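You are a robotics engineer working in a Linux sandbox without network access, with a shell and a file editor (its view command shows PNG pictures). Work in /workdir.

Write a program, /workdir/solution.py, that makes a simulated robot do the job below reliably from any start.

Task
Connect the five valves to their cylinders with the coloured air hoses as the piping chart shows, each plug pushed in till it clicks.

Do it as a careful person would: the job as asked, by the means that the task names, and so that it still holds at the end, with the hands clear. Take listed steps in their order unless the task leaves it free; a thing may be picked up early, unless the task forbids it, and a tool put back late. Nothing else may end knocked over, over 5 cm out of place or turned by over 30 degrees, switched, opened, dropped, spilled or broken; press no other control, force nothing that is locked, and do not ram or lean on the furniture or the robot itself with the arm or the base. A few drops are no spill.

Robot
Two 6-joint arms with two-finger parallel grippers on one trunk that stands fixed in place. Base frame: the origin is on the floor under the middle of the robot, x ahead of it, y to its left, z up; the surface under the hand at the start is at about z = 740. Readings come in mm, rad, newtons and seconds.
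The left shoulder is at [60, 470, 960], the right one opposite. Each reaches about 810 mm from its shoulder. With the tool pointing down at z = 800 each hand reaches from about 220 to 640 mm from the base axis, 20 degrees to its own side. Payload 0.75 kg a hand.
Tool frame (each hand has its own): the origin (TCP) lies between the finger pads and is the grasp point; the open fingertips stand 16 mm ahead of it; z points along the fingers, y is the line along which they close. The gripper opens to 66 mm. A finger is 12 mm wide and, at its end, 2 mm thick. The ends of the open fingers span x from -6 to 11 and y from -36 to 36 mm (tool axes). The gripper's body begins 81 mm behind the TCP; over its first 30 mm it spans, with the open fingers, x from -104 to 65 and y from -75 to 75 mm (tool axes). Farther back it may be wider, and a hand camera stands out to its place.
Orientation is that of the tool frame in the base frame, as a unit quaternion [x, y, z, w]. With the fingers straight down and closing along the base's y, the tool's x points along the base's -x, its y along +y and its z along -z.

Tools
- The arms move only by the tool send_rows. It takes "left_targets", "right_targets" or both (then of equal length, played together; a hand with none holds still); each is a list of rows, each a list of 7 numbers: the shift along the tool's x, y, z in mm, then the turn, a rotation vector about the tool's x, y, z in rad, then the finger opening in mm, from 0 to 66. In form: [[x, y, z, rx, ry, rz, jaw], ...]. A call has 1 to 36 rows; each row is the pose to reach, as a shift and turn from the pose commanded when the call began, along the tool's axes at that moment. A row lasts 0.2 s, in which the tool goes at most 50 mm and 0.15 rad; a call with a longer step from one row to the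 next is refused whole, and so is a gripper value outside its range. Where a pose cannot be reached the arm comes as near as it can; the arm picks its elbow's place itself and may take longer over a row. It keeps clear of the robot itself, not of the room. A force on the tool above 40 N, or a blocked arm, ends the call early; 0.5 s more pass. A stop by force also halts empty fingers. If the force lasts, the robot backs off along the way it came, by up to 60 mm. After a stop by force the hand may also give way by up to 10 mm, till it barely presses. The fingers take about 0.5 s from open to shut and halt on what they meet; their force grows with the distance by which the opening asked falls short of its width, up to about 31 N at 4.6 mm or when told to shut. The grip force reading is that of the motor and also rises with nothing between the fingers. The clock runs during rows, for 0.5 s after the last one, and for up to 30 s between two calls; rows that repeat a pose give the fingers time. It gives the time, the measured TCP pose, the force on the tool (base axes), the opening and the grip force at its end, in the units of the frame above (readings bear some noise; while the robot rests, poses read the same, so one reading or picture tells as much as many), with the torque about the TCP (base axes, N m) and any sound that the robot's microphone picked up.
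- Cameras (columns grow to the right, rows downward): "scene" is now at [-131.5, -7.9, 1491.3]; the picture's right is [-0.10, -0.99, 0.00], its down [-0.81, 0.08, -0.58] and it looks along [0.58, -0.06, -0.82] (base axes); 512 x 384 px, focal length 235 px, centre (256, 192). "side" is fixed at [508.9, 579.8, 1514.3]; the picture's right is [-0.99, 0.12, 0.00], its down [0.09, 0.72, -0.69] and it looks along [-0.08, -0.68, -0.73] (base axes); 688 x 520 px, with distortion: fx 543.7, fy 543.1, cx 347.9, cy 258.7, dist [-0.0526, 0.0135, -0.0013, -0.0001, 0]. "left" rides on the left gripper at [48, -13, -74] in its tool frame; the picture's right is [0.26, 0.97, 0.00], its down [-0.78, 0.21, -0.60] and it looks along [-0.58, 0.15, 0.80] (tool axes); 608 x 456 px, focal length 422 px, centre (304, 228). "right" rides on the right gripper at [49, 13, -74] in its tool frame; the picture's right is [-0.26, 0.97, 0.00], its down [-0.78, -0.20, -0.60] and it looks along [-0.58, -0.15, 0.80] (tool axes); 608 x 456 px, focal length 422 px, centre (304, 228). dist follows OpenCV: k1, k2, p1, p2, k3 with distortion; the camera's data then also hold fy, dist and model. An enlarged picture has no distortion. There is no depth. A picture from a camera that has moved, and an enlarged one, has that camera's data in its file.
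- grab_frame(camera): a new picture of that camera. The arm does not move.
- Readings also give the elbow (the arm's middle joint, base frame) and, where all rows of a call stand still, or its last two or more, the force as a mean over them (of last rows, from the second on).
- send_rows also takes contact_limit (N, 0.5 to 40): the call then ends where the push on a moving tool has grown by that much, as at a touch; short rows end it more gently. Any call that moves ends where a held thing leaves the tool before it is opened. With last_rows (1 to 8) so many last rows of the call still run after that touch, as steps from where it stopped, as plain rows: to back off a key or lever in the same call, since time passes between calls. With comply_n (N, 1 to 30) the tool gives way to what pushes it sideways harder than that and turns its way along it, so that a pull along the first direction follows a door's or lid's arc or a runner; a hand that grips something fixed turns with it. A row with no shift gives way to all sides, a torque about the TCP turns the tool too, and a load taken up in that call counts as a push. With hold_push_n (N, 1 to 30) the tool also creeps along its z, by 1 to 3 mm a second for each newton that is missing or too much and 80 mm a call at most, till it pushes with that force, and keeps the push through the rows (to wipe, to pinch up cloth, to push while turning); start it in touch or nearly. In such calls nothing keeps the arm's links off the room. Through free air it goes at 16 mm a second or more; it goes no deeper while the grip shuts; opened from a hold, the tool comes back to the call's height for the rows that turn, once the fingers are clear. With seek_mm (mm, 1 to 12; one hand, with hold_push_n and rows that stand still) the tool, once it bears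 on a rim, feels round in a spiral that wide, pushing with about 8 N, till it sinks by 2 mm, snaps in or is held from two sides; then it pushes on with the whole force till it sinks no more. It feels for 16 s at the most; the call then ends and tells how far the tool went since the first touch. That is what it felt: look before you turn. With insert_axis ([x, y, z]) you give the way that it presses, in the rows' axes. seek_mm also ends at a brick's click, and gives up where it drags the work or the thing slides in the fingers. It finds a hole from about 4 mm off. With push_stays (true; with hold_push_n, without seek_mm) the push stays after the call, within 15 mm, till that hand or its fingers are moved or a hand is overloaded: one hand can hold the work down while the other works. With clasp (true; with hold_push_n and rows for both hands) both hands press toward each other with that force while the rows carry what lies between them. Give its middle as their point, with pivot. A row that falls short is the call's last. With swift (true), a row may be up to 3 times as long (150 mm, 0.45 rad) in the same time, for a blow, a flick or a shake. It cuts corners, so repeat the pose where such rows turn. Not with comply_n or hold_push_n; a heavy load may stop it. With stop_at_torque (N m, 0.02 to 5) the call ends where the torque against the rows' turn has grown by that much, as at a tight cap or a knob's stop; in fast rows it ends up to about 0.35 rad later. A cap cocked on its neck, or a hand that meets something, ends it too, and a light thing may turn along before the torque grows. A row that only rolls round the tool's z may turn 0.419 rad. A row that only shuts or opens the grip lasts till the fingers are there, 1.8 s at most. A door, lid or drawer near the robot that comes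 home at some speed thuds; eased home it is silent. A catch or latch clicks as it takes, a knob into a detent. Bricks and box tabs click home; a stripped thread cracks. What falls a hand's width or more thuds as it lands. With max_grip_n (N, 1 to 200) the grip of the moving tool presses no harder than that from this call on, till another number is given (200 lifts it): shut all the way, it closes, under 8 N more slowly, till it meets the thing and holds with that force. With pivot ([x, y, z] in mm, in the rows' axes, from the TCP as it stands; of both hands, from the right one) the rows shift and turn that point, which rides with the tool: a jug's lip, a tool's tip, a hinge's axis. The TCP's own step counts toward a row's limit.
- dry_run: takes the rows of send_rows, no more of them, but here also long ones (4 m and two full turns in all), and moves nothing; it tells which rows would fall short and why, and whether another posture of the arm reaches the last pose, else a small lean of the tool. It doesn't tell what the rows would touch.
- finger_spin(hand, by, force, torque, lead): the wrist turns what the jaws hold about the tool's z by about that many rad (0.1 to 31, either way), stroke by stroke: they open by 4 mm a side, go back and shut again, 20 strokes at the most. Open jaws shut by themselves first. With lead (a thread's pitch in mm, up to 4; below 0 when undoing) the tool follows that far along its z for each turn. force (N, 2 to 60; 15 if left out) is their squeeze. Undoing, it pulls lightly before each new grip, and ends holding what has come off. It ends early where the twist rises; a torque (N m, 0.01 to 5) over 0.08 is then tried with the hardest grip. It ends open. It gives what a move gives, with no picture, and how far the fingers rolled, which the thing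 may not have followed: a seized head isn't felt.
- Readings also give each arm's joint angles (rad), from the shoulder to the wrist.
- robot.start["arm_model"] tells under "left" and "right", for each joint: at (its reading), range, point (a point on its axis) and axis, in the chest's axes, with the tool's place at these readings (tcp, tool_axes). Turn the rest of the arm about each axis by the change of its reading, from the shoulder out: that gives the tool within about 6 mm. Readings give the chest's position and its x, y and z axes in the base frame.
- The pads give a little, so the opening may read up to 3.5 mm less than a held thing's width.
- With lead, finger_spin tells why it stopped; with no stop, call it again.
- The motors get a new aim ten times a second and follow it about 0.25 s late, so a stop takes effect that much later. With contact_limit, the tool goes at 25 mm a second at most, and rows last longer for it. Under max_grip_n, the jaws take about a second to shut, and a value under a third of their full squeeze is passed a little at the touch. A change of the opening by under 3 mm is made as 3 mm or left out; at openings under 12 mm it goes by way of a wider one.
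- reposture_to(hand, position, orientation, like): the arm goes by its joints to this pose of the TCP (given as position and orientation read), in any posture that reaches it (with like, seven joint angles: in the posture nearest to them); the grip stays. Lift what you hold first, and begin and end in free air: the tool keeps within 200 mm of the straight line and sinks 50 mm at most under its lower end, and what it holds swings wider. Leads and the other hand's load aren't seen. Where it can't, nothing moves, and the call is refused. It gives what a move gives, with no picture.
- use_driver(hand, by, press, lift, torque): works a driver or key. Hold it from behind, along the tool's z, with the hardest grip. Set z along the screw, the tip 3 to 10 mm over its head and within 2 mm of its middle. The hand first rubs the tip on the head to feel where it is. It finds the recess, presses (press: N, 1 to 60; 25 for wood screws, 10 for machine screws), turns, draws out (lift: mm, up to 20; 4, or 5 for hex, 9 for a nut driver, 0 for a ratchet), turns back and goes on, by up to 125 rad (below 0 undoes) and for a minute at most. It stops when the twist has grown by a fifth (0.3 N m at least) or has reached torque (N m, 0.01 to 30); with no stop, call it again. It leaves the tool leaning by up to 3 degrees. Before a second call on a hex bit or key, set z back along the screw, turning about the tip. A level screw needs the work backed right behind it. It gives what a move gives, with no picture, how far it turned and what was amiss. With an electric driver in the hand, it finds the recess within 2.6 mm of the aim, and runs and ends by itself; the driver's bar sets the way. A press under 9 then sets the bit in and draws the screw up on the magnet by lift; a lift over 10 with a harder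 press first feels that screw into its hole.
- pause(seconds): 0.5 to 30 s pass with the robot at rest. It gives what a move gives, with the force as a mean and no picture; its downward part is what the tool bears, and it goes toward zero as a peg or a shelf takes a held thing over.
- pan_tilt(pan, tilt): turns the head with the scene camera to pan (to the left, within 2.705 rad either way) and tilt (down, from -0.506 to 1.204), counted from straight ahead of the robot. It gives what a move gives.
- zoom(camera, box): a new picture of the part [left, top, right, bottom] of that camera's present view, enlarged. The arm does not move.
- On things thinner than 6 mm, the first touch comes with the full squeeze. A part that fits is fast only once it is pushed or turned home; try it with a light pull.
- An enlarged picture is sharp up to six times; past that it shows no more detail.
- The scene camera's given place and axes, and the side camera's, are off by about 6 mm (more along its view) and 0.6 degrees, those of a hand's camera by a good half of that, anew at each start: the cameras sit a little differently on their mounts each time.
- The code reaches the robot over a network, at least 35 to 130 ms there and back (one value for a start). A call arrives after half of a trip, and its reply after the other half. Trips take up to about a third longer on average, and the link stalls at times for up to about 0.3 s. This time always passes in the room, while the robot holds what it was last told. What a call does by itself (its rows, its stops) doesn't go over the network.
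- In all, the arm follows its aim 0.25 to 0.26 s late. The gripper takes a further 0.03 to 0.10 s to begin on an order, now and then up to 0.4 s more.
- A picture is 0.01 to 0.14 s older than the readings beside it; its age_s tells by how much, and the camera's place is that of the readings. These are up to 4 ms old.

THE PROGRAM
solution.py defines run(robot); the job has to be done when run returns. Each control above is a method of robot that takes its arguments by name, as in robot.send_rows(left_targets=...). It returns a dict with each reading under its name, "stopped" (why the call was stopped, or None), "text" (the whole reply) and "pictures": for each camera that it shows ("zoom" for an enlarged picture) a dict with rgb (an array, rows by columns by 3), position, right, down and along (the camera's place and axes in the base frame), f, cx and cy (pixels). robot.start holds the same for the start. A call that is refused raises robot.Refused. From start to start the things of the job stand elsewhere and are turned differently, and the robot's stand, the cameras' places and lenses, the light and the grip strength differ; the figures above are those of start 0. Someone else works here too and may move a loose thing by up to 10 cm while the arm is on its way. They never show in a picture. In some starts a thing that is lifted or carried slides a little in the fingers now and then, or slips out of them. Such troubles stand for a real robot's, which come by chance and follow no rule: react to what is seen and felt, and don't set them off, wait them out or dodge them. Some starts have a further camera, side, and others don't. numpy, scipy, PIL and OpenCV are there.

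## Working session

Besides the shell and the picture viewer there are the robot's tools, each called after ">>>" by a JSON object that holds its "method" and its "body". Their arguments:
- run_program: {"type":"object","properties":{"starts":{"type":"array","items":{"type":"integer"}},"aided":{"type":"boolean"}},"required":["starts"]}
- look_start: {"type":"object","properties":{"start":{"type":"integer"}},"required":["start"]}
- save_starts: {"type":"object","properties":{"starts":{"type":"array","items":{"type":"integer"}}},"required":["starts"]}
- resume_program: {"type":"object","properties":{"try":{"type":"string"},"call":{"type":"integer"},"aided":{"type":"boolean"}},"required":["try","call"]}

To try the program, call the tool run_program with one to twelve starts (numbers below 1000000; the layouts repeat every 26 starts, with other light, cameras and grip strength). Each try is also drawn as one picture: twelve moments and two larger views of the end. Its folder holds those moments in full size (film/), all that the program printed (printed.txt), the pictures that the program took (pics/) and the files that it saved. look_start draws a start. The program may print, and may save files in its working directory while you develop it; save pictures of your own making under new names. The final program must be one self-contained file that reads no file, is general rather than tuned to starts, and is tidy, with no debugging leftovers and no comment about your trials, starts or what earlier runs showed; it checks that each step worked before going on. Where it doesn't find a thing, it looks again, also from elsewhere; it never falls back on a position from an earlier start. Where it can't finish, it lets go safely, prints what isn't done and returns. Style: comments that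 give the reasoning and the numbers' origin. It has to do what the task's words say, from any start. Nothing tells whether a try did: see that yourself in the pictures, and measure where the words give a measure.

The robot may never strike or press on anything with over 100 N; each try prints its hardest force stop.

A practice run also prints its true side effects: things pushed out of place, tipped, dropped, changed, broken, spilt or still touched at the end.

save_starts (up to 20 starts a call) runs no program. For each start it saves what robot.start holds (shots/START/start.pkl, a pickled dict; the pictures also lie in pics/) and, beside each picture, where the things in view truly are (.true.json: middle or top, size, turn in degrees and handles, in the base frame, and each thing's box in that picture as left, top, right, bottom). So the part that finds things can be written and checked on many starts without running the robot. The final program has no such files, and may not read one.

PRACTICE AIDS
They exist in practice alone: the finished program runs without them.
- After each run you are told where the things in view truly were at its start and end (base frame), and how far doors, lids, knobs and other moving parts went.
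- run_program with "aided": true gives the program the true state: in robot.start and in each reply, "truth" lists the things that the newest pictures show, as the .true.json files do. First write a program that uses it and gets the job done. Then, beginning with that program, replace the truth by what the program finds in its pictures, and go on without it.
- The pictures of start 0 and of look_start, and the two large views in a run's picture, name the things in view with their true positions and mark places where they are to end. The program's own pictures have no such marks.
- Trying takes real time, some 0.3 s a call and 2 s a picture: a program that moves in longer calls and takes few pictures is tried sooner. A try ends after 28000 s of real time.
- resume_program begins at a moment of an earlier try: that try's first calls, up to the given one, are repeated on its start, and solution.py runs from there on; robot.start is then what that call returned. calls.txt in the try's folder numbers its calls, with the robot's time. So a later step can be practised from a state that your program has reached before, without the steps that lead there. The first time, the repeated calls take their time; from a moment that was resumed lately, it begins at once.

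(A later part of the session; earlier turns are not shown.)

```bash
cd /workdir && f(){ sed -n "/^\[$2 /,/^\[$3 /p" runs/021_start$1/dev.txt | grep -v search | sed -E 's/ +/ /g; s/\[ /[/g' | cut -c1-130; echo; }; f 0 262 281; f 1 71 85; f 1 97 110; f 1 240 253
```

```text
[262 356s] tip [-12.6 0.6 -0.1] dir -0.4 -0.4 f F [-5.4 3.7 2.8] lag [-4 -8 -17 3 2 -7]
[263 357s] tip [-7.5 -1. -0.6] dir -0.5 -0.3 f F [-5.4 3.5 2.7] lag [-5 -10 -14 5 1 -9]
[264 357s] align tip [-7.5 -0.8 -0.8] dir -0.5 -0.5 held [-5.5 -0.2 20.3] lean 38.4 skew -0.4 share 0.81 rack True fix [0.6 -0.2 1
[265 358s] tip [-4.2 -1. -0.1] dir -0.5 -0.6 f F [-4.4 3.5 3.2] lag [-6 -10 -12 -1 1 -4]
[266 359s] tip [-1.9 -0.7 0.5] dir -0.5 -0.6 f F [-5.4 3.6 2.2] lag [-7 -9 -12 -2 0 -4]
[267 360s] tip [0.5 -0.4 0.2] dir -0.5 -0.6 f F [-7.4 5. 4.5] lag [-8 -8 -13 -2 0 -6]
[267 360s] touch [0.5 -0.4 0.2]
[268 361s] tip [2.2 -0.3 -0.2] dir -0.2 -0.2 f 2.0 F [-5.3 1.9 2.3] lag [-15 -10 -13 -15 4 6]
[269 362s] tip [2.8 -0.9 -2.1] dir -0.4 -0.1 f 2.0 F [-10. 6.6 5. ] lag [-18 -13 -15 -9 4 1]
[270 363s] tip [3.4 -0.8 -3.3] dir -0.2 0.0 f 5.0 F [-12.8 6.1 3.5] lag [-35 -15 -16 -17 -4 -1]
[271 364s] tip [6.1 -1. -2.5] dir -0.6 0.3 f 8.0 F [-14.9 3.3 2.9] lag [-47 -13 -19 -23 3 6]
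[272 366s] tip [6.2 -1.1 -2.6] dir -0.5 0.1 f 8.0 F [-19. 7.6 4.3] lag [-50 -11 -26 -22 4 -2]
[273 367s] tip [6.7 -1.8 -3.4] dir -0.5 0.1 f 11.0 F [-22.8 7.6 6.5] lag [-67 -16 -23 -35 0 3]
[274 368s] tip [7.3 -1.8 -3.3] dir -0.6 0.3 f 14.0 F [-26.2 9.6 5.4] lag [-82 -16 -30 -38 1 -5]
[275 369s] tip [8.8 -2. -3. ] dir -0.7 0.6 f 17.0 F [-28.4 8. 6.3] lag [-98 -19 -31 -40 0 -9]
[276 370s] tip [9.9 -1.6 -3. ] dir -0.7 0.7 f 17.0 F [-31.5 10.2 6.6] lag [-98 -19 -35 -34 0 -17]
[277 372s] tip [12.4 -0.7 -2. ] dir -0.7 0.9 f 20.0 F [-31.8 8. 5.5] lag [-112 -20 -36 -42 0 -14]
[278 373s] tip [12.8 -0.8 -2. ] dir -1.0 0.9 f 20.0 F [-37. 10.9 5.1] lag [-116 -21 -40 -36 -2 -17]
[278 373s] push False
[279 374s] tip [12.8 -1. -2.2] dir -0.8 0.8 f F [0.3 -0.6 1.5] lag [-1 -21 -3 -7 -4 2]
[280 375s] tip [12.6 -0.9 -1.7] dir -0.9 1.1 f F [11.5 -10.3 -5. ] lag [9 -33 5 -1 6 2]
[281 376s] tip [-2.2 -2.7 -5.6] dir -1.4 0.6 f F [6.4 -7. -6. ] lag [-7 -34 -4 -13 1 11]

[71 111s] tip [-4.3 -1.1 0.1] dir -0.6 -0.1 f F [-5.1 3.8 2.9] lag [-3 -10 -7 1 -2 0]
[72 112s] tip [-1.1 -0.3 -0.1] dir -0.5 -0.1 f F [-5.7 5.1 2.5] lag [-2 -11 -5 -2 -1 3]
[73 113s] tip [0.1 -0.6 0.5] dir -0.6 -0.1 f F [-6.1 4. 2.7] lag [-5 -9 -7 -5 -2 6]
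[73 113s] touch [0.1 -0.6 0.5]
[74 114s] tip [0.8 -0.4 1. ] dir 0.0 -0.1 f 2.0 F [-8.1 4.3 2.7] lag [-10 -10 -9 -14 -1 7]
[75 116s] tip [2.2 -0.3 0.3] dir -0.2 0.1 f 5.0 F [-7.6 0.7 -0.2] lag [-21 -15 -14 -5 4 -8]
[76 117s] tip [2.5 -0.4 0.2] dir -0.2 0.2 f 5.0 F [-9.1 3.2 1. ] lag [-23 -12 -18 -1 3 -11]
[77 118s] tip [4. -0.3 0.4] dir -0.8 0.2 f 8.0 F [-12.8 4.5 -0.2] lag [-32 -14 -20 -10 7 2]
[78 119s] tip [4.2 -0.4 0.4] dir -0.7 0.2 f 8.0 F [-13.2 4.2 1.8] lag [-34 -13 -24 -7 7 -5]
[79 120s] tip [7.5 -0.5 1.8] dir -0.9 0.5 f 11.0 F [-14.2 4.1 2.4] lag [-42 -16 -21 -11 8 -3]
[80 122s] tip [8. -0.5 1.6] dir -0.8 0.3 f 11.0 F [-21. 8.1 3.6] lag [-46 -16 -27 -13 7 -7]
[81 123s] tip [9. -0.7 1.8] dir -0.9 0.5 f 14.0 F [-25.3 7.7 3.1] lag [-58 -18 -30 -16 6 -11]
[82 124s] tip [9.1 -1.1 1.8] dir -1.2 0.4 f 17.0 F [-25.3 5.8 2.7] lag [-71 -19 -36 -25 7 -6]
[83 125s] tip [9.9 -1.2 1.5] dir -1.7 0.4 f 20.0 F [-32.1 8.1 2.1] lag [-81 -22 -37 -39 6 9]
[83 125s] push False
[84 127s] tip [9.7 -0.7 1.1] dir -1.7 0.4 f F [-1.4 2.2 0. ] lag [0 -19 -7 0 -1 -1]
[85 128s] tip [6.8 -0.7 1.1] dir -1.5 0.7 f F [9.9 -6.9 -6.9] lag [2 -30 0 14 5 -19]

[97 139s] tip [-4. 0. 0.1] dir -0.4 0.1 f F [-7.4 4. 2.8] lag [1 -9 -9 4 2 -4]
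[98 140s] tip [-1.5 -0.3 0. ] dir -0.4 0.1 f F [-6.6 5. 2.8] lag [1 -9 -8 2 2 -2]
[99 141s] tip [0.9 0.2 -0.2] dir -0.5 0.1 f F [-6.6 4.4 3.8] lag [1 -10 -10 6 1 -4]
[99 141s] touch [0.9 0.2 -0.2]
[100 142s] tip [1.9 -0.2 0.2] dir 0.0 -0.1 f 2.0 F [-7.7 6.6 2.2] lag [-7 -9 -10 -10 4 3]
[101 143s] tip [2.7 -0.5 0. ] dir -0.3 -0.1 f 5.0 F [-8.5 2.1 1.3] lag [-18 -11 -16 -12 8 1]
[102 144s] tip [3.9 -0.8 0.1] dir -0.5 0.1 f 8.0 F [-15. 6.2 2.2] lag [-30 -13 -20 -11 9 -3]
[103 146s] tip [6.5 -0.5 0.1] dir -0.5 0.2 f 8.0 F [-13. 4.3 2.1] lag [-28 -16 -17 -10 7 -1]
[104 147s] tip [7.8 -0.5 0.1] dir -0.2 0.1 f 8.0 F [-17.8 7.4 4.4] lag [-31 -14 -19 -13 5 -5]
[105 148s] tip [8.1 -0.6 0.1] dir -0.2 -0.0 f 8.0 F [-19.7 8.9 4.9] lag [-32 -13 -21 -20 5 -2]
[106 149s] tip [8.4 -0.9 -0. ] dir -0.6 -0.0 f 11.0 F [-20.6 5.7 3. ] lag [-44 -15 -24 -31 6 10]
[107 150s] tip [8.9 -0.9 -0. ] dir -0.7 0.0 f 14.0 F [-24.8 7.8 3.7] lag [-55 -16 -28 -36 8 9]
[108 152s] heard: snap
[108 152s] tip [13.1 -0.7 1.1] dir -1.1 0.3 f 17.0 F [-20. 2.2 -1.5] lag [-60 -20 -26 -36 15 12]
[108 152s] push True
[109 153s] tip [13.2 -0.3 0.9] dir -0.7 0.2 f F [-3.3 3.5 -0.6] lag [1 -18 -4 -12 1 3]
[112 157s] SEATED
[116 161s] TAKE right red [-96.4 -132.7 -31.3] yaw -77 pitch 0.0 lean 40 roll 12 crowd 0.19
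[118 168s] spot [-96.2 -130.3 -31.2] yaw -76 pitch 0.6 moved [0.2 2.3 0.1]
[120 171s] spot [-95.6 -130.2 -31.3] yaw -76 pitch 0.1 moved [0.6 0.2 -0. ]
[126 179s] took gap 4.7 held [5.8 0. 16.7] lean 39.0 skew -0.0
[126 179s] PLUG red VALVE A 24.0
[127 179s] PRINT red hose to VALVE A: the plug does not show in the fingers
[134 188s] TAKE right yellow [-66.9 -253.3 -31.3] yaw -76 pitch 0.0 lean 40 roll 0 crowd 0.00
[136 195s] spot [-66.4 -250.4 -31.6] yaw -78 pitch -0.1 moved [0.5 2.8 -0.3]
[138 197s] spot [-65.5 -251. -32.1] yaw -78 pitch 0.1 moved [0.8 -0.5 -0.6]
[144 204s] took gap 13.3 held [4.2 0. 9.4] lean 40.4 skew 0.0
[144 204s] PLUG yellow VALVE C 0.0
[145 204s] felt held [4.4 -0.1 9.4] lean 40.6 skew 0.1 share 0.91
[147 210s] align tip [-64.7 -1.2 1.3] dir -0.2 -0.1 held [4.3 -0. 9.4] lean 40.6 skew -0.0 share 0.82 rack True fix [0.1 0.3 0.9] 
[148 211s] tip [-43.9 0.2 -0.9] dir -0.3 -0.3 f F [-5.8 -8.1 3.6] lag [1 -14 -4 -12 -6 6]
[149 212s] tip [-35.1 2.1 -0.2] dir -0.0 -0.3 f F [-6.1 -8.4 2.3] lag [-2 -14 -4 -7 0 3]
[150 213s] tip [-25.3 -0.3 -0.8] dir -0.2 -0.4 f F [-5.4 -8.9 3.7] lag [-1 -14 -6 -6 1 1]
[151 214s] tip [-20.2 1.5 -0.3] dir 0.1 -0.3 f F [-6.2 -8.7 2.2] lag [-5 -11 -13 -3 6 -4]
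[152 214s] align tip [-20.3 1.4 -0.2] dir 0.0 -0.3 held [4.3 0. 9.4] lean 40.5 skew -0.0 share 0.86 rack True fix [0.1 0.5 0.9] [0
[153 215s] tip [-10.6 -0.6 0.4] dir -0.2 -0.3 f F [-6.3 -9.2 2.4] lag [-3 -11 -11 -4 6 -2]
[154 216s] tip [-7.7 -0.4 -0.7] dir -0.2 -0.4 f F [-6.7 -9.4 2.1] lag [-3 -12 -12 -4 7 -1]
[155 216s] align tip [-7.8 -0.3 -0.4] dir -0.2 -0.4 held [4.3 0. 9.4] lean 40.5 skew -0.0 share 0.80 rack True fix [0.2 0.4 0.6] [
[156 218s] tip [-5.4 0.2 0.8] dir -0.2 -0.4 f F [-6.9 -9.2 2. ] lag [-5 -7 -18 -4 8 -4]
[157 218s] tip [-0.4 -0.6 -0.2] dir -0.3 -0.5 f F [-6.6 -9.7 3.2] lag [-2 -9 -15 -5 8 -1]
[158 220s] tip [0.6 0.7 0.1] dir -0.3 -0.3 f F [-7.2 -9.9 2. ] lag [-4 -10 -14 -3 7 -3]
[158 220s] touch [0.6 0.7 0.1]
[159 221s] tip [1.8 0.3 0.2] dir 0.0 -0.2 f 2.0 F [-7.7 -5.9 2.5] lag [-15 -12 -10 -23 -2 11]
[160 222s] tip [2.3 0.4 0.4] dir 0.1 -0.1 f 2.0 F [-9.2 -9.1 3.4] lag [-17 -11 -12 -19 -2 8]
[161 223s] tip [5.6 0.3 0.4] dir 0.5 0.7 f 5.0 F [-3.2 0.5 -0.5] lag [-33 -17 -15 -13 5 -2]
[162 224s] tip [6.5 0.4 0.2] dir 0.8 0.6 f 5.0 F [-13.8 -10.7 1.2] lag [-36 -11 -27 -12 8 -1]
[163 226s] tip [8.1 0.5 -0.1] dir 0.7 0.5 f 8.0 F [-21.4 -13.5 4.6] lag [-53 -15 -25 -30 6 0]
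[164 227s] tip [8.3 0.5 -0.1] dir 0.7 0.5 f 8.0 F [-20.7 -13.2 4.7] lag [-55 -11 -32 -27 7 -6]
[165 228s] tip [9.1 0.5 -0.1] dir 1.1 0.7 f 11.0 F [-23.1 -12.9 2.5] lag [-74 -15 -29 -41 1 4]
[166 229s] tip [11.7 0.4 0. ] dir 1.5 1.4 f 14.0 F [-19.3 -6.8 -1.9] lag [-93 -20 -31 -36 1 -1]
[167 230s] heard: snap
[167 230s] tip [13.3 0.7 -0. ] dir 1.5 1.5 f 14.0 F [-24.9 -12.5 0.1] lag [-95 -19 -35 -31 2 -7]
[167 230s] push True
[168 232s] tip [12.9 0.7 0.3] dir 1.2 1.5 f F [-2.3 0. 2.6] lag [-1 -21 -10 -1 0 -10]
[171 236s] SEATED
[175 240s] TAKE left yellow [-194.8 328.9 -31.3] yaw 77 pitch 0.0 lean 40 roll 0 crowd 0.00
[177 246s] spot [-192.4 328.4 -31.3] yaw 78 pitch 0.9 moved [2.4 -0.5 0. ]
[179 248s] spot [-192.2 328.1 -31.1] yaw 78 pitch 0.6 moved [0.2 -0.3 0.1]
[185 256s] took gap 13.3 held [5.2 0. 8.6] lean 40.6 skew 0.0
[185 256s] PLUG yellow LANE 2 0.0
[186 256s] felt held [5.4 0.1 8.4] lean 40.4 skew 0.2 share 0.93
[188 262s] align tip [-63.3 3.6 3.6] dir -0.0 -0.4 held [5.4 0.1 8.4] lean 40.7 skew 0.3 share 0.88 rack True fix [0.7 0.4 -0.1] [
[189 263s] tip [-43.9 0.9 -1. ] dir 0.2 -0.1 f F [-5.4 6. 2.8] lag [2 -10 -10 -1 -1 -2]
[190 264s] tip [-33.8 0.1 -1.1] dir 0.1 -0.0 f F [-5.5 6.9 2.9] lag [2 -12 -10 2 -1 -5]
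[191 265s] tip [-25.6 -0.5 -0.7] dir 0.1 -0.0 f F [-6. 6. 3.1] lag [1 -12 -11 3 0 -8]
[192 266s] tip [-17.4 -0.6 -0.7] dir 0.0 -0.0 f F [-6.9 6.7 3.5] lag [1 -15 -8 1 0 -5]
[193 266s] align tip [-16.7 -0.1 -0.6] dir 0.1 -0.2 held [5.4 0.1 8.4] lean 40.7 skew 0.4 share 0.91 rack True fix [-0. -0.1 -0.1]
[194 267s] tip [-12.4 0.2 0.3] dir -0.0 -0.1 f F [-5.6 6.6 2.7] lag [1 -12 -11 3 0 -5]
[195 268s] tip [-7.3 0.3 0.2] dir 0.0 -0.1 f F [-5.9 6.1 3.1] lag [2 -11 -12 3 1 -7]
[196 268s] align tip [-7.2 0.4 -0. ] dir -0.0 -0.2 held [5.4 0.1 8.4] lean 40.7 skew 0.3 share 0.91 rack True fix [-0.2 -0.2 0. ] 
[197 269s] tip [-4.3 -0.9 0.8] dir -0.2 -0.2 f F [-7.7 6.2 3.1] lag [1 -10 -11 -1 0 0]
[198 270s] tip [-1. -0.7 0.3] dir -0.1 -0.2 f F [-6.4 6.5 2.9] lag [1 -11 -7 -6 -1 2]
[199 271s] tip [0.8 0.2 0.1] dir -0.0 -0.2 f F [-5.9 6.4 3.5] lag [1 -10 -9 -4 -1 1]
[199 271s] touch [0.8 0.2 0.1]
[200 272s] tip [1.1 -0.2 -0.3] dir 0.1 0.0 f 2.0 F [-14.3 10.7 8.5] lag [-11 -12 -11 -10 -1 -5]
[201 274s] tip [3.3 -0.2 0.3] dir -0.2 0.6 f 5.0 F [-11.5 7. 5.2] lag [-24 -15 -14 1 0 -15]
[202 275s] tip [3.6 -0.2 0.3] dir -0.2 0.6 f 5.0 F [-13.2 6.9 4.5] lag [-27 -13 -21 8 0 -27]
[203 276s] tip [6.9 -0.5 0.2] dir -0.9 0.5 f 8.0 F [-13. 6.1 2.6] lag [-37 -20 -12 -17 1 7]
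[204 277s] tip [8.2 -0.5 0.2] dir -0.5 0.6 f 8.0 F [-20.2 11.8 6.8] lag [-41 -16 -19 -10 -1 -10]
[205 278s] tip [8.4 -0.6 0.2] dir -0.4 0.5 f 8.0 F [-20. 9.6 4.5] lag [-42 -14 -23 -9 -1 -16]
[206 280s] tip [8.7 -0.7 0.2] dir -0.7 0.3 f 11.0 F [-22.3 10.2 4.8] lag [-56 -16 -22 -33 -2 5]
[207 281s] tip [10.5 -0.5 0.3] dir -1.0 0.5 f 14.0 F [-18.7 4.2 0.9] lag [-69 -19 -24 -34 0 4]
[208 282s] heard: snap
[208 282s] tip [12.9 -1. 0. ] dir -1.3 0.7 f 14.0 F [-21.1 6.8 2.4] lag [-68 -21 -24 -28 3 3]
[208 282s] push True
[209 284s] tip [12.9 -0.5 -0. ] dir -1.1 0.5 f F [-5.5 4.6 1.1] lag [1 -19 -6 -9 -1 2]
[212 288s] SEATED
[216 291s] TAKE right red [-97.5 -113.6 -31.3] yaw -71 pitch 0.0 lean 40 roll 12 crowd 0.00
[218 298s] spot [-98. -109.9 -30.8] yaw -73 pitch 0.2 moved [-0.5 3.7 0.5]
[220 300s] spot [-97.5 -111.1 -31.5] yaw -73 pitch 0.3 moved [0.5 -1.2 -0.7]
[222 302s] spot [-97.6 -111. -31.4] yaw -73 pitch 0.2 moved [-0.1 0.2 0.2]
[228 309s] took gap 13.3 held [1.9 0. 14.1] lean 38.8 skew -0.0
[228 309s] PLUG red VALVE A 24.0
[229 309s] felt held [2.8 -0. 15.5] lean 39.4 skew 0.7 share 0.87
[231 314s] align tip [-60.2 -0.2 9.2] dir -0.2 0.2 held [2.8 0. 15.5] lean 39.3 skew 0.7 share 0.76 rack True fix [0.4 -0.1 0.6] [
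[232 316s] tip [-43.6 -2.5 -1.3] dir -0.4 -0.1 f F [-5.8 -7.6 2.6] lag [2 -10 -19 7 -2 -13]
[233 317s] tip [-33.6 0.4 -0.4] dir -0.3 -0.2 f F [-6.6 -9.4 2.7] lag [3 -11 -13 -3 4 1]
[234 318s] tip [-24.8 0.5 -0.5] dir -0.4 -0.1 f F [-5.5 -10.2 2.8] lag [2 -13 -8 -3 2 3]
[235 319s] tip [-17.7 0.4 0.2] dir -0.5 -0.1 f F [-5.5 -10. 2.2] lag [2 -14 -4 -9 0 8]
[236 319s] align tip [-17.6 0.4 0.4] dir -0.6 0.2 held [2.7 -0. 15.5] lean 39.0 skew 0.8 share 0.79 rack False fix [0.4 -0.1 0.6] 
[237 320s] tip [-12.2 0.8 -0.9] dir -0.6 0.2 f F [-6.3 -10.5 2.6] lag [1 -18 -1 -8 0 8]
[238 321s] tip [-8. -0.6 -0.4] dir -0.6 0.2 f F [-7.5 -9.7 2.8] lag [1 -15 -6 -5 1 4]
[239 321s] align tip [-8. -0.6 -0.2] dir -0.7 0.4 held [2.7 0. 15.5] lean 38.8 skew 0.8 share 0.78 rack False fix [0.4 -0.1 0.6] [
[240 322s] tip [-5.3 -0.5 0.2] dir -0.7 0.4 f F [-6.7 -10.7 2.6] lag [-1 -10 -15 0 5 -2]
[241 323s] tip [-1.3 -1.5 -0.9] dir -0.7 0.3 f F [-8.4 -10.4 3. ] lag [1 -8 -21 4 8 -6]
[242 324s] tip [0.7 0.6 -0.5] dir -0.8 0.3 f F [-8.7 -10.7 3.8] lag [-1 -12 -15 -1 4 -3]
[242 324s] touch [0.7 0.6 -0.5]
[243 325s] tip [0.8 0.9 -0.8] dir -0.2 0.0 f 2.0 F [-9.8 -10.5 4.3] lag [-18 -12 -17 -2 -5 -9]
[244 327s] tip [2.7 0.7 -0.5] dir 0.0 0.3 f 5.0 F [-11.2 -7.2 2.8] lag [-38 -15 -16 -10 -4 -3]
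[245 328s] tip [5. 0.8 -0.1] dir 0.1 0.5 f 5.0 F [-10.3 -8.9 2.1] lag [-38 -17 -14 -8 -5 -3]
[246 329s] tip [7. 1. -0.5] dir 0.2 0.5 f 5.0 F [-10.7 -7.5 1.5] lag [-38 -17 -16 -4 -2 -4]
[247 330s] tip [7.5 1.1 -0.6] dir 0.0 0.3 f 5.0 F [-12.8 -9.2 4.2] lag [-40 -13 -21 -3 -3 -13]
[248 331s] tip [8.6 1.3 -0.8] dir 0.4 0.2 f 8.0 F [-20.4 -15.4 4.3] lag [-60 -17 -16 -32 -9 15]
[249 333s] tip [9.7 1.1 -1. ] dir 0.3 0.4 f 11.0 F [-16.6 -5.3 4.2] lag [-83 -18 -20 -34 -10 3]
[250 334s] tip [10.1 1.3 -1.1] dir 0.4 0.8 f 14.0 F [-24.9 -10.8 5.5] lag [-108 -19 -27 -28 -9 -11]
[251 335s] STOPPED stopped in row 3 (right hand): the arm was blocked; the commanded pose is now the measured one
[252 337s] tip [9.5 1.3 -0.6] dir 0.6 0.9 f 17.0 F [-5.5 -7.8 2. ] lag [0 -24 -7 -4 -3 1]
[253 338s] tip [9.1 1.2 -0.5] dir 1.0 1.2 f F [9.6 10.3 -5.4] lag [8 -39 1 -1 10 5]
[254 339s] tip [-5.4 0.8 -6.7] dir 1.2 0.7 f F [8.4 11.3 -5.3] lag [-3 -37 -12 -9 -2 2]
[255 341s] tip [-65.5 -0. -3.5] dir 0.2 -0.1 f F [6.6 10.6 -6.3] lag [-4 -41 -4 2 -6 -5]
[256 341s] align tip [-65.5 -0.9 -2.5] dir -1.1 1.1 held [2.5 -0.1 15.6] lean 37.0 skew 0.0 share 0.74 rack True fix [0.7 -0.1 0.3
[257 343s] tip [-43. 0. 5.1] dir -0.2 0.0 f F [-5.1 -8.4 3.2] lag [1 -3 -12 -10 -8 8]
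[258 344s] tip [-35.8 0.8 -0.5] dir -0.1 0.3 f F [-6.4 -8.6 3.8] lag [-3 -11 -18 15 1 -19]
[259 345s] tip [-24.1 0.9 0.3] dir -0.0 0.2 f F [-5.3 -9.6 2.9] lag [-1 -11 -15 7 5 -11]
[260 346s] tip [-17.4 1.5 -0.2] dir -0.1 0.2 f F [-7.5 -9.8 1.9] lag [-1 -17 -4 1 1 -5]
[261 346s] align tip [-17.4 1.4 -0.2] dir -0.2 0.3 held [2.5 -0.1 15.6] lean 36.9 skew -0.1 share 0.82 rack False fix [0.7 -0.1 0.
[262 347s] tip [-13. 0.6 -0.8] dir -0.2 0.3 f F [-6.7 -9.9 2.5] lag [-3 -17 -5 5 1 -7]
[263 348s] tip [-6.6 -1.1 -0.2] dir -0.4 0.3 f F [-6.8 -9.5 3.2] lag [-1 -15 -8 4 4 -8]
[264 348s] align tip [-6.6 -1.1 -0.1] dir -0.4 0.3 held [2.4 -0.1 15.6] lean 36.9 skew -0.1 share 0.81 rack False fix [0.7 -0.1 0.
[265 349s] tip [-5.9 0. -0.6] dir -0.3 0.4 f F [-8. -10.7 2.3] lag [-4 -12 -16 11 8 -16]
[266 350s] tip [-1.2 -1.5 0.8] dir -0.5 0.3 f F [-6.3 -10.4 3.2] lag [-2 -7 -24 13 10 -19]
[267 351s] tip [0.3 0.5 -0.3] dir -0.4 0.3 f F [-7.2 -10.6 2.7] lag [-4 -9 -20 10 7 -16]
[267 351s] touch [0.3 0.5 -0.3]
[268 353s] tip [2.4 0.1 0.5] dir -0.0 0.1 f 2.0 F [-8.8 -10.4 3.1] lag [-17 -9 -19 5 1 -13]
[269 354s] tip [2.9 0.2 0.2] dir -0.0 -0.1 f 2.0 F [-13. -13.7 3.7] lag [-19 -10 -18 1 -2 -13]
[270 355s] tip [4.3 0.2 0.3] dir 0.0 0.0 f 5.0 F [-5.3 -0.1 1.1] lag [-40 -13 -17 -11 -5 -9]
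[271 356s] tip [4.3 0.3 0.3] dir 0.2 0.1 f 5.0 F [-11. -9.1 3.8] lag [-42 -10 -24 -5 -3 -13]
[272 358s] tip [6.8 0.2 0.2] dir 0.6 0.4 f 8.0 F [-9.6 -2.5 -0.3] lag [-61 -16 -19 -21 -3 3]
[273 359s] tip [8.2 0.1 -0.1] dir 0.5 0.4 f 8.0 F [-17.7 -11.8 2.7] lag [-63 -14 -25 -11 -1 -10]
[274 360s] tip [8.6 0.2 -0.2] dir 0.2 0.2 f 8.0 F [-20.5 -16. 3.7] lag [-64 -13 -23 -15 -6 -12]
< truncated lines 182-251 >
.... ] lean 40.7 skew 0.4 share 0.81 rack True fix [-0.1 0.2 -0.2] 
[363 473s] tip [-13. -0.5 -0.3] dir -0.3 0.0 f F [-5.9 -6.6 2.2] lag [-3 -5 -18 6 3 -11]
[364 474s] tip [-7.4 1. 0.2] dir -0.1 0.0 f F [-6.3 -5.9 3.3] lag [-3 -5 -16 3 5 -5]
[365 474s] align tip [-7.4 1.1 0.1] dir -0.0 -0.1 held [5.9 -0.1 8. ] lean 40.7 skew 0.4 share 0.84 rack True fix [-0.1 0.1 -0.1] 
[366 475s] tip [-3.7 0. -0.5] dir -0.1 -0.1 f F [-5.9 -5.6 2.8] lag [-3 -7 -14 3 3 -4]
[367 476s] tip [-1.5 1. 0.3] dir -0.0 -0.0 f F [-5.7 -6.8 2.4] lag [-4 -8 -12 2 4 -4]
[368 477s] tip [1.1 0.1 -0. ] dir -0.1 -0.1 f F [-6.2 -6.4 2.7] lag [-4 -8 -11 1 3 -3]
[368 477s] touch [1.1 0.1 -0. ]
[369 478s] tip [3.3 0.7 0. ] dir 0.0 -0.1 f 2.0 F [-10.7 -8.6 4.5] lag [-14 -12 -5 -16 -2 9]
[370 480s] tip [4.1 0.7 0. ] dir -0.3 0.1 f 2.0 F [-8.5 -3.3 4.7] lag [-15 -9 -15 -4 1 -13]
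[371 481s] tip [6.7 0.7 -0.1] dir 0.5 0.1 f 5.0 F [-11. -3.9 3.5] lag [-26 -13 -15 -15 6 3]
[372 482s] tip [8. 0.5 -0.3] dir 0.3 0.1 f 5.0 F [-14.7 -8.7 5.3] lag [-28 -10 -20 -13 6 -5]
[373 483s] tip [8.5 0.6 -0.3] dir 0.3 0.1 f 5.0 F [-15.9 -7.5 4.2] lag [-29 -9 -22 -14 5 -5]
[374 484s] tip [8.8 0.6 -0.4] dir 0.3 0.3 f 8.0 F [-20.3 -9.8 7.3] lag [-45 -11 -27 -18 4 -14]
[375 486s] tip [9.7 0.8 -0.5] dir 0.7 0.5 f 11.0 F [-25.1 -10.7 6.4] lag [-60 -14 -30 -24 3 -12]
[376 487s] heard: snap
[376 487s] tip [13.9 0.9 -0.4] dir 1.4 0.9 f 14.0 F [-22.3 -6.3 1.5] lag [-71 -21 -27 -24 4 -4]
[376 487s] push True
[377 488s] tip [13.6 0.8 -0.1] dir 1.2 0.9 f F [-4.1 -1.7 2.6] lag [0 -19 -8 -3 0 -5]
[380 492s] SEATED
[384 496s] TAKE right black [-210.9 -282.6 -31.3] yaw -82 pitch 0.0 lean 40 roll 0 crowd 0.00
[386 503s] spot [-211.7 -287.7 -35.7] yaw -86 pitch 3.0 moved [-0.8 -5.1 -4.4]
[388 505s] spot [-212.1 -285.6 -33.9] yaw -85 pitch 2.2 moved [-0.4 2.1 1.8]
[394 513s] took gap 13.3 held [5.2 0. 11.8] lean 40.2 skew -0.0
[394 513s] PLUG black LIFT -8.0
[395 513s] felt held [8.1 -0.4 6.8] lean 41.3 skew 0.7 share 0.77
[397 520s] align tip [-61.2 -1. 2.5] dir 0.1 0.1 held [8.1 -0.3 6.8] lean 41.1 skew 0.5 share 0.72 rack True fix [-0.4 -0. -0.2] [
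[398 521s] tip [-45.3 -1.2 -1.5] dir -0.3 0.1 f F [-4.5 -2.2 2.6] lag [-3 -10 -10 7 -9 -12]
[399 522s] tip [-32.6 -0.8 -0.8] dir -0.3 0.1 f F [-5. -1.9 2.2] lag [2 -13 -6 5 1 -1]
[400 523s] tip [-26.5 -1.7 0.3] dir -0.5 -0.1 f F [-5.5 -2. 2.9] lag [4 -7 -11 -5 5 6]
[401 524s] tip [-16.9 0.1 0.5] dir -0.5 -0.1 f F [-4.5 -1.8 2.1] lag [4 -8 -6 -12 5 16]
[402 524s] align tip [-16.9 0.1 0.5] dir -0.5 -0.1 held [8.1 -0.3 6.8] lean 41.1 skew 0.5 share 0.77 rack False fix [-0.4 -0. -0.2
[403 525s] tip [-11.2 0.5 -0.8] dir -0.5 -0.1 f F [-5.2 -1.9 4. ] lag [3 -12 -2 -14 4 18]
[404 526s] tip [-8.6 0.5 0. ] dir -0.5 -0.1 f F [-4.9 -2.5 3.3] lag [1 -11 -5 -13 3 15]
[405 526s] align tip [-8.6 0.5 -0. ] dir -0.5 -0.1 held [8.1 -0.3 6.8] lean 41.1 skew 0.5 share 0.72 rack False fix [-0.4 -0. -0.2
[406 527s] tip [-4.2 0.8 -0.3] dir -0.5 -0.2 f F [-5.5 -1.6 1.8] lag [-1 -11 -4 -14 3 15]
[407 528s] tip [-2.6 -0. 0.1] dir -0.6 -0.2 f F [-5.6 -2.3 2.3] lag [-2 -9 -8 -13 1 12]
[408 529s] tip [1. 0.3 0.6] dir -0.6 -0.1 f F [-5.3 -1.9 2.9] lag [-3 -8 -8 -18 1 15]
[408 529s] touch [1. 0.3 0.6]
[409 531s] tip [3.6 0.5 -0.1] dir -0.1 -0.2 f 2.0 F [-5.1 -0.5 1.4] lag [-4 -15 -4 -33 5 24]
[410 532s] tip [4.5 0.4 -0.4] dir 0.1 -0.2 f 2.0 F [-11.3 -2.3 3.2] lag [-5 -10 -11 -25 5 21]
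[411 533s] tip [5.3 0.4 -0.1] dir 0.2 -0.1 f 5.0 F [-11.6 -2.1 2.2] lag [-10 -10 -18 -28 7 14]
[412 534s] tip [8.1 0.4 0.1] dir 0.8 0.1 f 8.0 F [-11.2 -0.6 0.6] lag [-10 -15 -22 -9 14 0]
[413 536s] tip [9.2 0.5 -0.4] dir 0.8 0.1 f 8.0 F [-15.1 -2.7 1.6] lag [-12 -14 -27 -1 12 -10]
[414 537s] tip [10.2 0.4 -0.5] dir 0.9 -0.3 f 11.0 F [-20.5 -4.2 2.1] lag [-17 -14 -27 -45 14 31]
[415 538s] tip [11.1 0.4 -0.4] dir 0.7 -0.1 f 14.0 F [-21.4 -1.9 3.4] lag [-23 -16 -34 -43 14 14]
[416 539s] heard: snap
[416 539s] tip [14.9 0.5 -0.3] dir 1.7 -0.1 f 17.0 F [-17.5 -0.9 -2.9] lag [-23 -22 -32 -36 21 24]
[416 539s] push True
[417 541s] tip [15.1 0.2 -0.5] dir 1.5 -0.2 f F [-5. -0.6 2.9] lag [1 -16 -2 -16 2 9]
[420 545s] SEATED
[424 549s] TAKE right black [-228.8 43. -31.3] yaw 96 pitch 0.0 lean 40 roll 0 crowd 0.01
[426 554s] spot [-229.8 47. -33. ] yaw 100 pitch 1.9 moved [-1. 4. -1.7]
[428 557s] spot [-229.7 45.2 -32. ] yaw 100 pitch 1.4 moved [0.1 -1.7 1. ]
[434 565s] took gap 13.3 held [6.6 0. 8.8] lean 40.7 skew 0.0
[434 565s] PLUG black VALVE D 0.0
[435 565s] felt held [5.3 -0.1 9.3] lean 40.9 skew 0.4 share 0.66
[438 577s] align tip [-64.9 0.3 4.4] dir 0.4 0.1 held [5.3 -0.2 9.3] lean 41.0 skew 0.5 share 0.70 rack True fix [0.1 0.1 0.2] [0.
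[439 578s] tip [-45.5 -4.4 -3.9] dir -0.2 -0.3 f F [-5. -5.5 3.4] lag [3 -10 -24 3 0 -7]
[440 580s] tip [-34.6 1.5 -1.9] dir -0.1 -0.3 f F [-4.9 -7.6 2.1] lag [-1 -13 -10 2 5 -4]
[441 581s] tip [-24.9 1. -0.2] dir -0.2 -0.3 f F [-5.5 -8. 3.4] lag [-2 -15 -6 -2 4 -1]
[442 582s] tip [-17.9 -0. 0.4] dir -0.1 -0.3 f F [-5.4 -6.8 3. ] lag [-1 -13 -7 -2 4 2]
[443 582s] align tip [-17.7 -0.5 0.7] dir -0.0 -0.5 held [5.3 -0.2 9.3] lean 41.0 skew 0.5 share 0.73 rack True fix [-0.1 0.6 -0.1
[444 583s] tip [-12.6 0. 0.3] dir -0.1 -0.5 f F [-6.3 -6.8 3.5] lag [-2 -13 -6 -3 2 2]
[445 584s] tip [-7.9 -0.2 -0.4] dir -0.2 -0.5 f F [-5.3 -7.6 3. ] lag [-3 -12 -9 -2 3 -1]
[446 584s] align tip [-7.9 0.1 -0.3] dir -0.2 -0.5 held [5.3 -0.2 9.3] lean 40.9 skew 0.5 share 0.80 rack True fix [-0. 0.4 -0.1] 
[447 585s] tip [-2.5 -0. -0.3] dir -0.2 -0.5 f F [-6.5 -7.9 2.1] lag [0 -16 -2 -4 2 6]
[448 586s] tip [-1.9 0.6 -0.3] dir -0.2 -0.5 f F [-5.8 -7.3 2.4] lag [-2 -17 -1 -4 1 4]
[449 587s] tip [0.7 0.4 -0.4] dir -0.2 -0.5 f F [-5.4 -8. 2.2] lag [-3 -18 -1 -3 1 3]
[449 587s] touch [0.7 0.4 -0.4]
[450 588s] tip [3.5 0.4 -0.1] dir -0.2 -0.1 f 2.0 F [-7.3 -5.8 2.8] lag [-12 -23 10 -22 -9 15]
[451 590s] tip [3.6 0.4 -0.2] dir -0.2 -0.1 f 2.0 F [-9.7 -7.4 2.9] lag [-16 -19 0 -16 -8 4]
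[452 591s] tip [5.5 0.3 -0.2] dir -0.1 0.2 f 5.0 F [-9.5 -3.6 2.4] lag [-30 -22 -3 -24 -2 -1]
[453 592s] tip [7.9 0.2 -0.1] dir 0.5 0.3 f 5.0 F [-11.4 -8.6 2. ] lag [-29 -22 -3 -18 -2 9]
[454 593s] tip [8.4 0.2 -0.1] dir 0.2 0.2 f 5.0 F [-15.2 -10.3 4.2] lag [-33 -21 -5 -20 -6 4]
[455 594s] tip [9.4 0.4 -0.1] dir 0.3 0.4 f 8.0 F [-16.3 -6.2 4.9] lag [-49 -23 -9 -29 -5 -1]
[456 596s] tip [10.5 0.1 -0.4] dir 0.7 0.5 f 11.0 F [-21.4 -10.6 3.8] lag [-66 -25 -13 -38 -7 4]
[457 597s] heard: snap
[457 597s] tip [13.4 0.5 -0.1] dir 1.3 0.9 f 14.0 F [-18.4 -4.7 -1.2] lag [-81 -28 -14 -41 -4 8]
[457 597s] push True
[458 598s] tip [14.4 0.6 -0. ] dir 1.5 1.0 f F [-0.3 1.4 0.1] lag [2 -22 -7 1 4 1]
[461 602s] SEATED
[465 607s] TAKE right blue [-232.3 -184. -31.3] yaw -84 pitch 0.0 lean 40 roll 0 crowd 0.00
[467 614s] spot [-231.7 -179.6 -29.9] yaw -84 pitch 0.4 moved [0.6 4.4 1.4]
[469 616s] spot [-231.4 -180.9 -30.9] yaw -84 pitch 0.3 moved [0.3 -1.4 -1. ]
[475 624s] took gap 13.3 held [2.1 0. 10.6] lean 39.3 skew -0.0
[475 624s] PLUG blue LANE 3 0.0
[476 624s] felt held [1.3 -0.1 11.3] lean 37.6 skew 0.7 share 0.85
[478 630s] align tip [-60.6 -1.2 6.6] dir 0.2 0.4 held [1.2 -0. 11.3] lean 37.5 skew 0.7 share 0.78 rack True fix [0.5 -0.4 -0.2] 
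[479 631s] tip [-46.3 -1.4 -2.2] dir -0.0 -0.2 f F [-5.8 -3.8 3. ] lag [-1 -8 -16 3 -1 -5]
[480 632s] tip [-35. -0.3 -1.2] dir -0.0 -0.3 f F [-5.8 -3.2 3.4] lag [-3 -8 -14 5 0 -6]
[481 633s] tip [-24. 1.3 0.8] dir 0.0 -0.2 f F [-5.2 -5.1 2.9] lag [-3 -8 -9 -2 0 2]
[482 634s] tip [-17.5 -0.9 0.1] dir -0.2 -0.3 f F [-5.9 -3.9 2.2] lag [-1 -8 -8 -7 -3 7]
[483 634s] align tip [-17.5 -1. 0.3] dir -0.3 -0.1 held [1.2 -0.1 11.3] lean 37.3 skew 0.6 share 0.80 rack False fix [0.5 -0.4 -0.
[484 636s] tip [-12.3 -0.1 -0.2] dir -0.3 -0.1 f F [-3.6 -4.9 3.1] lag [-2 -8 -9 -4 -2 5]
[485 636s] tip [-8.9 0.9 0.3] dir -0.2 -0.1 f F [-4.9 -4.4 2.7] lag [-5 -6 -12 -3 -1 3]
[486 636s] align tip [-8.2 0.5 0.2] dir -0.1 -0.3 held [1.2 -0.1 11.3] lean 37.3 skew 0.6 share 0.77 rack True fix [-0.2 0.1 -0.1]
[487 638s] tip [-4.1 -1. -0.4] dir -0.2 -0.3 f F [-5.5 -4.5 2.8] lag [-4 -5 -15 3 -2 -3]
[488 639s] tip [-2.2 1.3 -1.2] dir -0.1 -0.4 f F [-6.6 -3.9 2.3] lag [-6 -8 -14 3 1 -6]
[489 640s] tip [0.4 0.1 -0.2] dir -0.2 -0.4 f F [-5.9 -4.3 2.5] lag [-7 -7 -16 5 0 -10]
[489 640s] touch [0.4 0.1 -0.2]
[490 641s] tip [2.7 0.3 0.3] dir 0.1 -0.1 f 2.0 F [-3.8 1.7 1.5] lag [-12 -10 -11 -14 0 7]
[491 642s] tip [2.9 0.3 0.2] dir 0.4 -0.1 f 2.0 F [-8.1 -4. 2.4] lag [-14 -7 -21 -2 2 -2]
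[492 643s] tip [4.7 0.4 -0. ] dir 0.4 -0.2 f 5.0 F [-13.9 -6.6 2.4] lag [-23 -12 -16 -27 0 16]
[493 644s] tip [7.1 0. 0.1] dir 0.6 -0.1 f 5.0 F [-10.4 -3.8 1.1] lag [-22 -12 -17 -23 0 18]
[494 646s] tip [8.1 0.4 -0.2] dir 0.4 -0.2 f 5.0 F [-14.4 -6. 3.4] lag [-25 -12 -17 -26 -3 14]
[495 647s] tip [9.2 0.6 -0.3] dir 0.5 -0.2 f 8.0 F [-17.9 -6.2 4.1] lag [-36 -14 -21 -37 -4 18]
[496 648s] tip [9.9 0.8 -0.4] dir 0.9 -0.1 f 11.0 F [-23.9 -8.5 4.4] lag [-48 -14 -29 -38 -4 13]
[497 649s] heard: snap
[497 649s] tip [14.4 0.7 -0.4] dir 1.6 0.3 f 14.0 F [-17.7 -2.4 0.6] lag [-53 -22 -26 -34 0 18]
[497 649s] push True
[498 651s] tip [14.2 0.7 -0.3] dir 1.4 0.2 f F [-4.3 -0.7 1.6] lag [0 -17 -6 -6 0 1]
[501 655s] SEATED
[505 659s] TAKE right blue [-273.9 150.9 -31.3] yaw 107 pitch 0.0 lean 40 roll 0 crowd 0.00
[507 665s] spot [-273.3 152.1 -32.4] yaw 106 pitch 1.3 moved [0.5 1.2 -1.1]
[509 667s] spot [-273.2 150.9 -31.6] yaw 106 pitch 0.9 moved [0.1 -1.2 0.8]
[515 674s] took gap 13.3 held [5.9 0. 8.9] lean 40.3 skew 0.0
[515 674s] PLUG blue VALVE B 8.0
[516 674s] felt held [5.5 -0.2 9.2] lean 40.5 skew 0.1 share 0.79
[519 685s] align tip [-60.6 3.1 6.8] dir -0.1 0.4 held [5.6 -0.2 9.2] lean 40.5 skew 0.2 share 0.76 rack True fix [-0.2 -0. -0.2] 
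[520 686s] tip [-41.7 2.5 3.9] dir -0.1 0.2 f F [-5.4 -8.6 2.6] lag [2 -11 -1 -4 -1 0]
[521 687s] tip [-34.3 -0.4 0.1] dir -0.2 0.1 f F [-5.5 -7.8 3.2] lag [2 -11 -2 -5 -4 2]
[522 688s] tip [-26.2 -0.3 -0.3] dir -0.1 0.1 f F [-5. -8.2 2.1] lag [1 -7 -11 -1 2 -2]
[523 689s] tip [-17. 1.7 0.8] dir -0.1 0.1 f F [-7.3 -9.6 1.8] lag [1 -11 0 -6 1 3]
[524 689s] align tip [-17.1 1.1 0.6] dir -0.1 0.1 held [5.5 -0.1 9.2] lean 40.5 skew 0.3 share 0.79 rack True fix [-0.1 0.6 0.1] [
[525 691s] tip [-12.5 -0.1 0. ] dir -0.0 0.1 f F [-5.7 -7.7 1.6] lag [0 -9 -3 -6 2 4]
[526 692s] tip [-9.2 -0.4 -0.4] dir -0.0 0.1 f F [-7.5 -9.4 3.4] lag [-2 -4 -15 0 7 -5]
[527 692s] align tip [-9.2 -0.4 -0.4] dir 0.0 0.1 held [5.5 -0.1 9.2] lean 40.5 skew 0.3 share 0.86 rack False fix [-0.1 0.6 0.1] 
[528 693s] tip [-3.9 -0.1 0.2] dir -0.0 0.1 f F [-7.6 -10.3 2.5] lag [-2 -4 -13 -2 5 -1]
[529 694s] tip [-1.6 -0.1 -0.5] dir -0.1 0.1 f F [-7.2 -10.6 2.7] lag [-2 -4 -15 0 7 -5]
[530 695s] tip [0.4 1. -1.4] dir -0.3 -0.1 f F [-9.9 -12.6 4.5] lag [-4 -10 -6 -6 2 -4]
[530 695s] touch [0.4 1. -1.4]
[531 696s] tip [0.5 1. -1.5] dir -0.3 -0.2 f 2.0 F [-12.1 -13.2 4.4] lag [-17 -7 -11 -15 -3 -6]
[532 697s] tip [0.8 1.2 -1.4] dir -0.1 -0.0 f 5.0 F [-16.3 -11.9 4.9] lag [-39 -11 -8 -28 -10 2]
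[532 697s] push False
[533 698s] tip [0.8 1. -0.4] dir -0.2 -0.1 f F [-4.1 -5.3 -0.8] lag [0 -22 -5 -7 -6 3]
[534 700s] tip [-2.7 -0.5 -2.8] dir -0.1 -0.3 f F [9.6 13.8 -6.1] lag [5 -35 -8 -9 4 4]
[535 700s] tip [-14.1 -0.1 -3.3] dir 0.2 -0.3 f F [9.4 13.9 -5.1] lag [1 -30 -12 -3 6 -4]
[536 702s] tip [-64.3 0.3 0.8] dir 0.2 -0.1 f F [6.9 10.9 -5.3] lag [-1 -32 -7 -6 0 0]
[537 702s] align tip [-64.3 0.8 0.8] dir 0.1 -0.0 held [5.6 -0.1 9.2] lean 40.4 skew 0.2 share 0.76 rack True fix [-0.1 0.1 0. ] [
[538 704s] tip [-44.6 0.8 4.5] dir 0.0 0.1 f F [-6.3 -9.7 2.8] lag [-1 -2 -16 -1 3 0]
[539 705s] tip [-33.2 -1.3 1. ] dir -0.2 0.1 f F [-6.7 -9.1 2.9] lag [1 -9 -16 -1 2 -2]
[540 706s] tip [-25.5 1.6 0.6] dir -0.1 0.1 f F [-6.7 -8.8 2.2] lag [-1 -12 -10 -4 3 2]
[541 706s] tip [-17.9 1.7 -0.2] dir -0.2 0.1 f F [-6.6 -10. 3. ] lag [-3 -18 -1 -5 0 3]
[542 706s] align tip [-17.8 1.3 -0.1] dir -0.2 0.2 held [5.6 -0.1 9.2] lean 40.3 skew 0.1 share 0.73 rack True fix [-0.1 0.4 0. ] 
[543 708s] tip [-12.4 0.1 -0.1] dir -0.3 0.2 f F [-7.6 -10.3 2.5] lag [-3 -17 -3 -4 0 2]
[544 709s] tip [-7.9 -0.2 0. ] dir -0.3 0.2 f F [-7.9 -10.3 2.2] lag [-4 -17 -5 -2 0 1]
[545 709s] align tip [-7.9 -0.2 0. ] dir -0.3 0.2 held [5.6 -0.1 9.2] lean 40.3 skew 0.1 share 0.78 rack False fix [-0.1 0.4 0. ] 
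[546 710s] tip [-4.6 0.6 0.3] dir -0.3 0.2 f F [-7.6 -10.3 2.5] lag [-5 -17 -5 -2 0 1]
[547 711s] tip [-1.2 -2.7 0.3] dir -0.5 0.1 f F [-7.4 -8.4 2.2] lag [-3 -12 -16 1 3 -3]
[548 712s] tip [0.3 0.1 0.7] dir -0.4 0.1 f F [-7.8 -10.6 2.7] lag [-5 -13 -13 -1 4 -2]
[548 712s] touch [0.3 0.1 0.7]
[549 713s] tip [1.4 -0.3 0.5] dir -0.1 0.1 f 2.0 F [-5.8 -5.1 2.7] lag [-18 -15 -13 -5 -6 -5]
[550 714s] tip [2.9 0.1 -0.2] dir 0.2 0.5 f 5.0 F [-10.8 -8.5 2.1] lag [-40 -21 -11 -12 -7 -4]
[551 716s] tip [3.5 0.4 -0.1] dir 0.2 0.5 f 5.0 F [-11.9 -9.5 2.7] lag [-41 -17 -19 -8 -6 -10]
[552 717s] tip [7.2 0.2 0. ] dir 0.7 1.1 f 8.0 F [-11.7 -5.7 1. ] lag [-58 -21 -19 -12 0 -5]
[553 718s] tip [8.3 0.4 -0.2] dir 0.7 1.0 f 8.0 F [-17. -12. 1.3] lag [-62 -18 -26 -8 -2 -11]
[554 719s] tip [9.5 0.6 -0.5] dir 0.8 0.9 f 11.0 F [-24.1 -14. 3.7] lag [-82 -21 -24 -28 -7 -5]
[555 720s] tip [9.8 0.7 -0.5] dir 0.7 0.8 f 11.0 F [-25.4 -16. 2.5] lag [-84 -19 -26 -29 -9 -5]
[556 722s] tip [10.5 0.4 -0.2] dir 0.7 0.9 f 14.0 F [-25.6 -13.7 1.3] lag [-103 -20 -29 -41 -10 -7]
[557 723s] heard: snap
[557 723s] tip [14.6 0.3 0.2] dir 1.2 1.5 f 17.0 F [-19.1 0.5 -2.1] lag [-120 -28 -24 -46 -6 0]
[557 723s] push True
[558 724s] tip [13.9 0.2 0.5] dir 1.4 1.9 f F [4.5 3.7 -1.7] lag [-1 -17 -24 12 10 -15]
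[561 728s] SEATED

[240 322s] tip [-5.3 -0.5 0.2] dir -0.7 0.4 f F [-6.7 -10.7 2.6] lag [-1 -10 -15 0 5 -2]
[241 323s] tip [-1.3 -1.5 -0.9] dir -0.7 0.3 f F [-8.4 -10.4 3. ] lag [1 -8 -21 4 8 -6]
[242 324s] tip [0.7 0.6 -0.5] dir -0.8 0.3 f F [-8.7 -10.7 3.8] lag [-1 -12 -15 -1 4 -3]
[242 324s] touch [0.7 0.6 -0.5]
[243 325s] tip [0.8 0.9 -0.8] dir -0.2 0.0 f 2.0 F [-9.8 -10.5 4.3] lag [-18 -12 -17 -2 -5 -9]
[244 327s] tip [2.7 0.7 -0.5] dir 0.0 0.3 f 5.0 F [-11.2 -7.2 2.8] lag [-38 -15 -16 -10 -4 -3]
[245 328s] tip [5. 0.8 -0.1] dir 0.1 0.5 f 5.0 F [-10.3 -8.9 2.1] lag [-38 -17 -14 -8 -5 -3]
[246 329s] tip [7. 1. -0.5] dir 0.2 0.5 f 5.0 F [-10.7 -7.5 1.5] lag [-38 -17 -16 -4 -2 -4]
[247 330s] tip [7.5 1.1 -0.6] dir 0.0 0.3 f 5.0 F [-12.8 -9.2 4.2] lag [-40 -13 -21 -3 -3 -13]
[248 331s] tip [8.6 1.3 -0.8] dir 0.4 0.2 f 8.0 F [-20.4 -15.4 4.3] lag [-60 -17 -16 -32 -9 15]
[249 333s] tip [9.7 1.1 -1. ] dir 0.3 0.4 f 11.0 F [-16.6 -5.3 4.2] lag [-83 -18 -20 -34 -10 3]
[250 334s] tip [10.1 1.3 -1.1] dir 0.4 0.8 f 14.0 F [-24.9 -10.8 5.5] lag [-108 -19 -27 -28 -9 -11]
[251 335s] STOPPED stopped in row 3 (right hand): the arm was blocked; the commanded pose is now the measured one
[252 337s] tip [9.5 1.3 -0.6] dir 0.6 0.9 f 17.0 F [-5.5 -7.8 2. ] lag [0 -24 -7 -4 -3 1]
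[253 338s] tip [9.1 1.2 -0.5] dir 1.0 1.2 f F [9.6 10.3 -5.4] lag [8 -39 1 -1 10 5]
```

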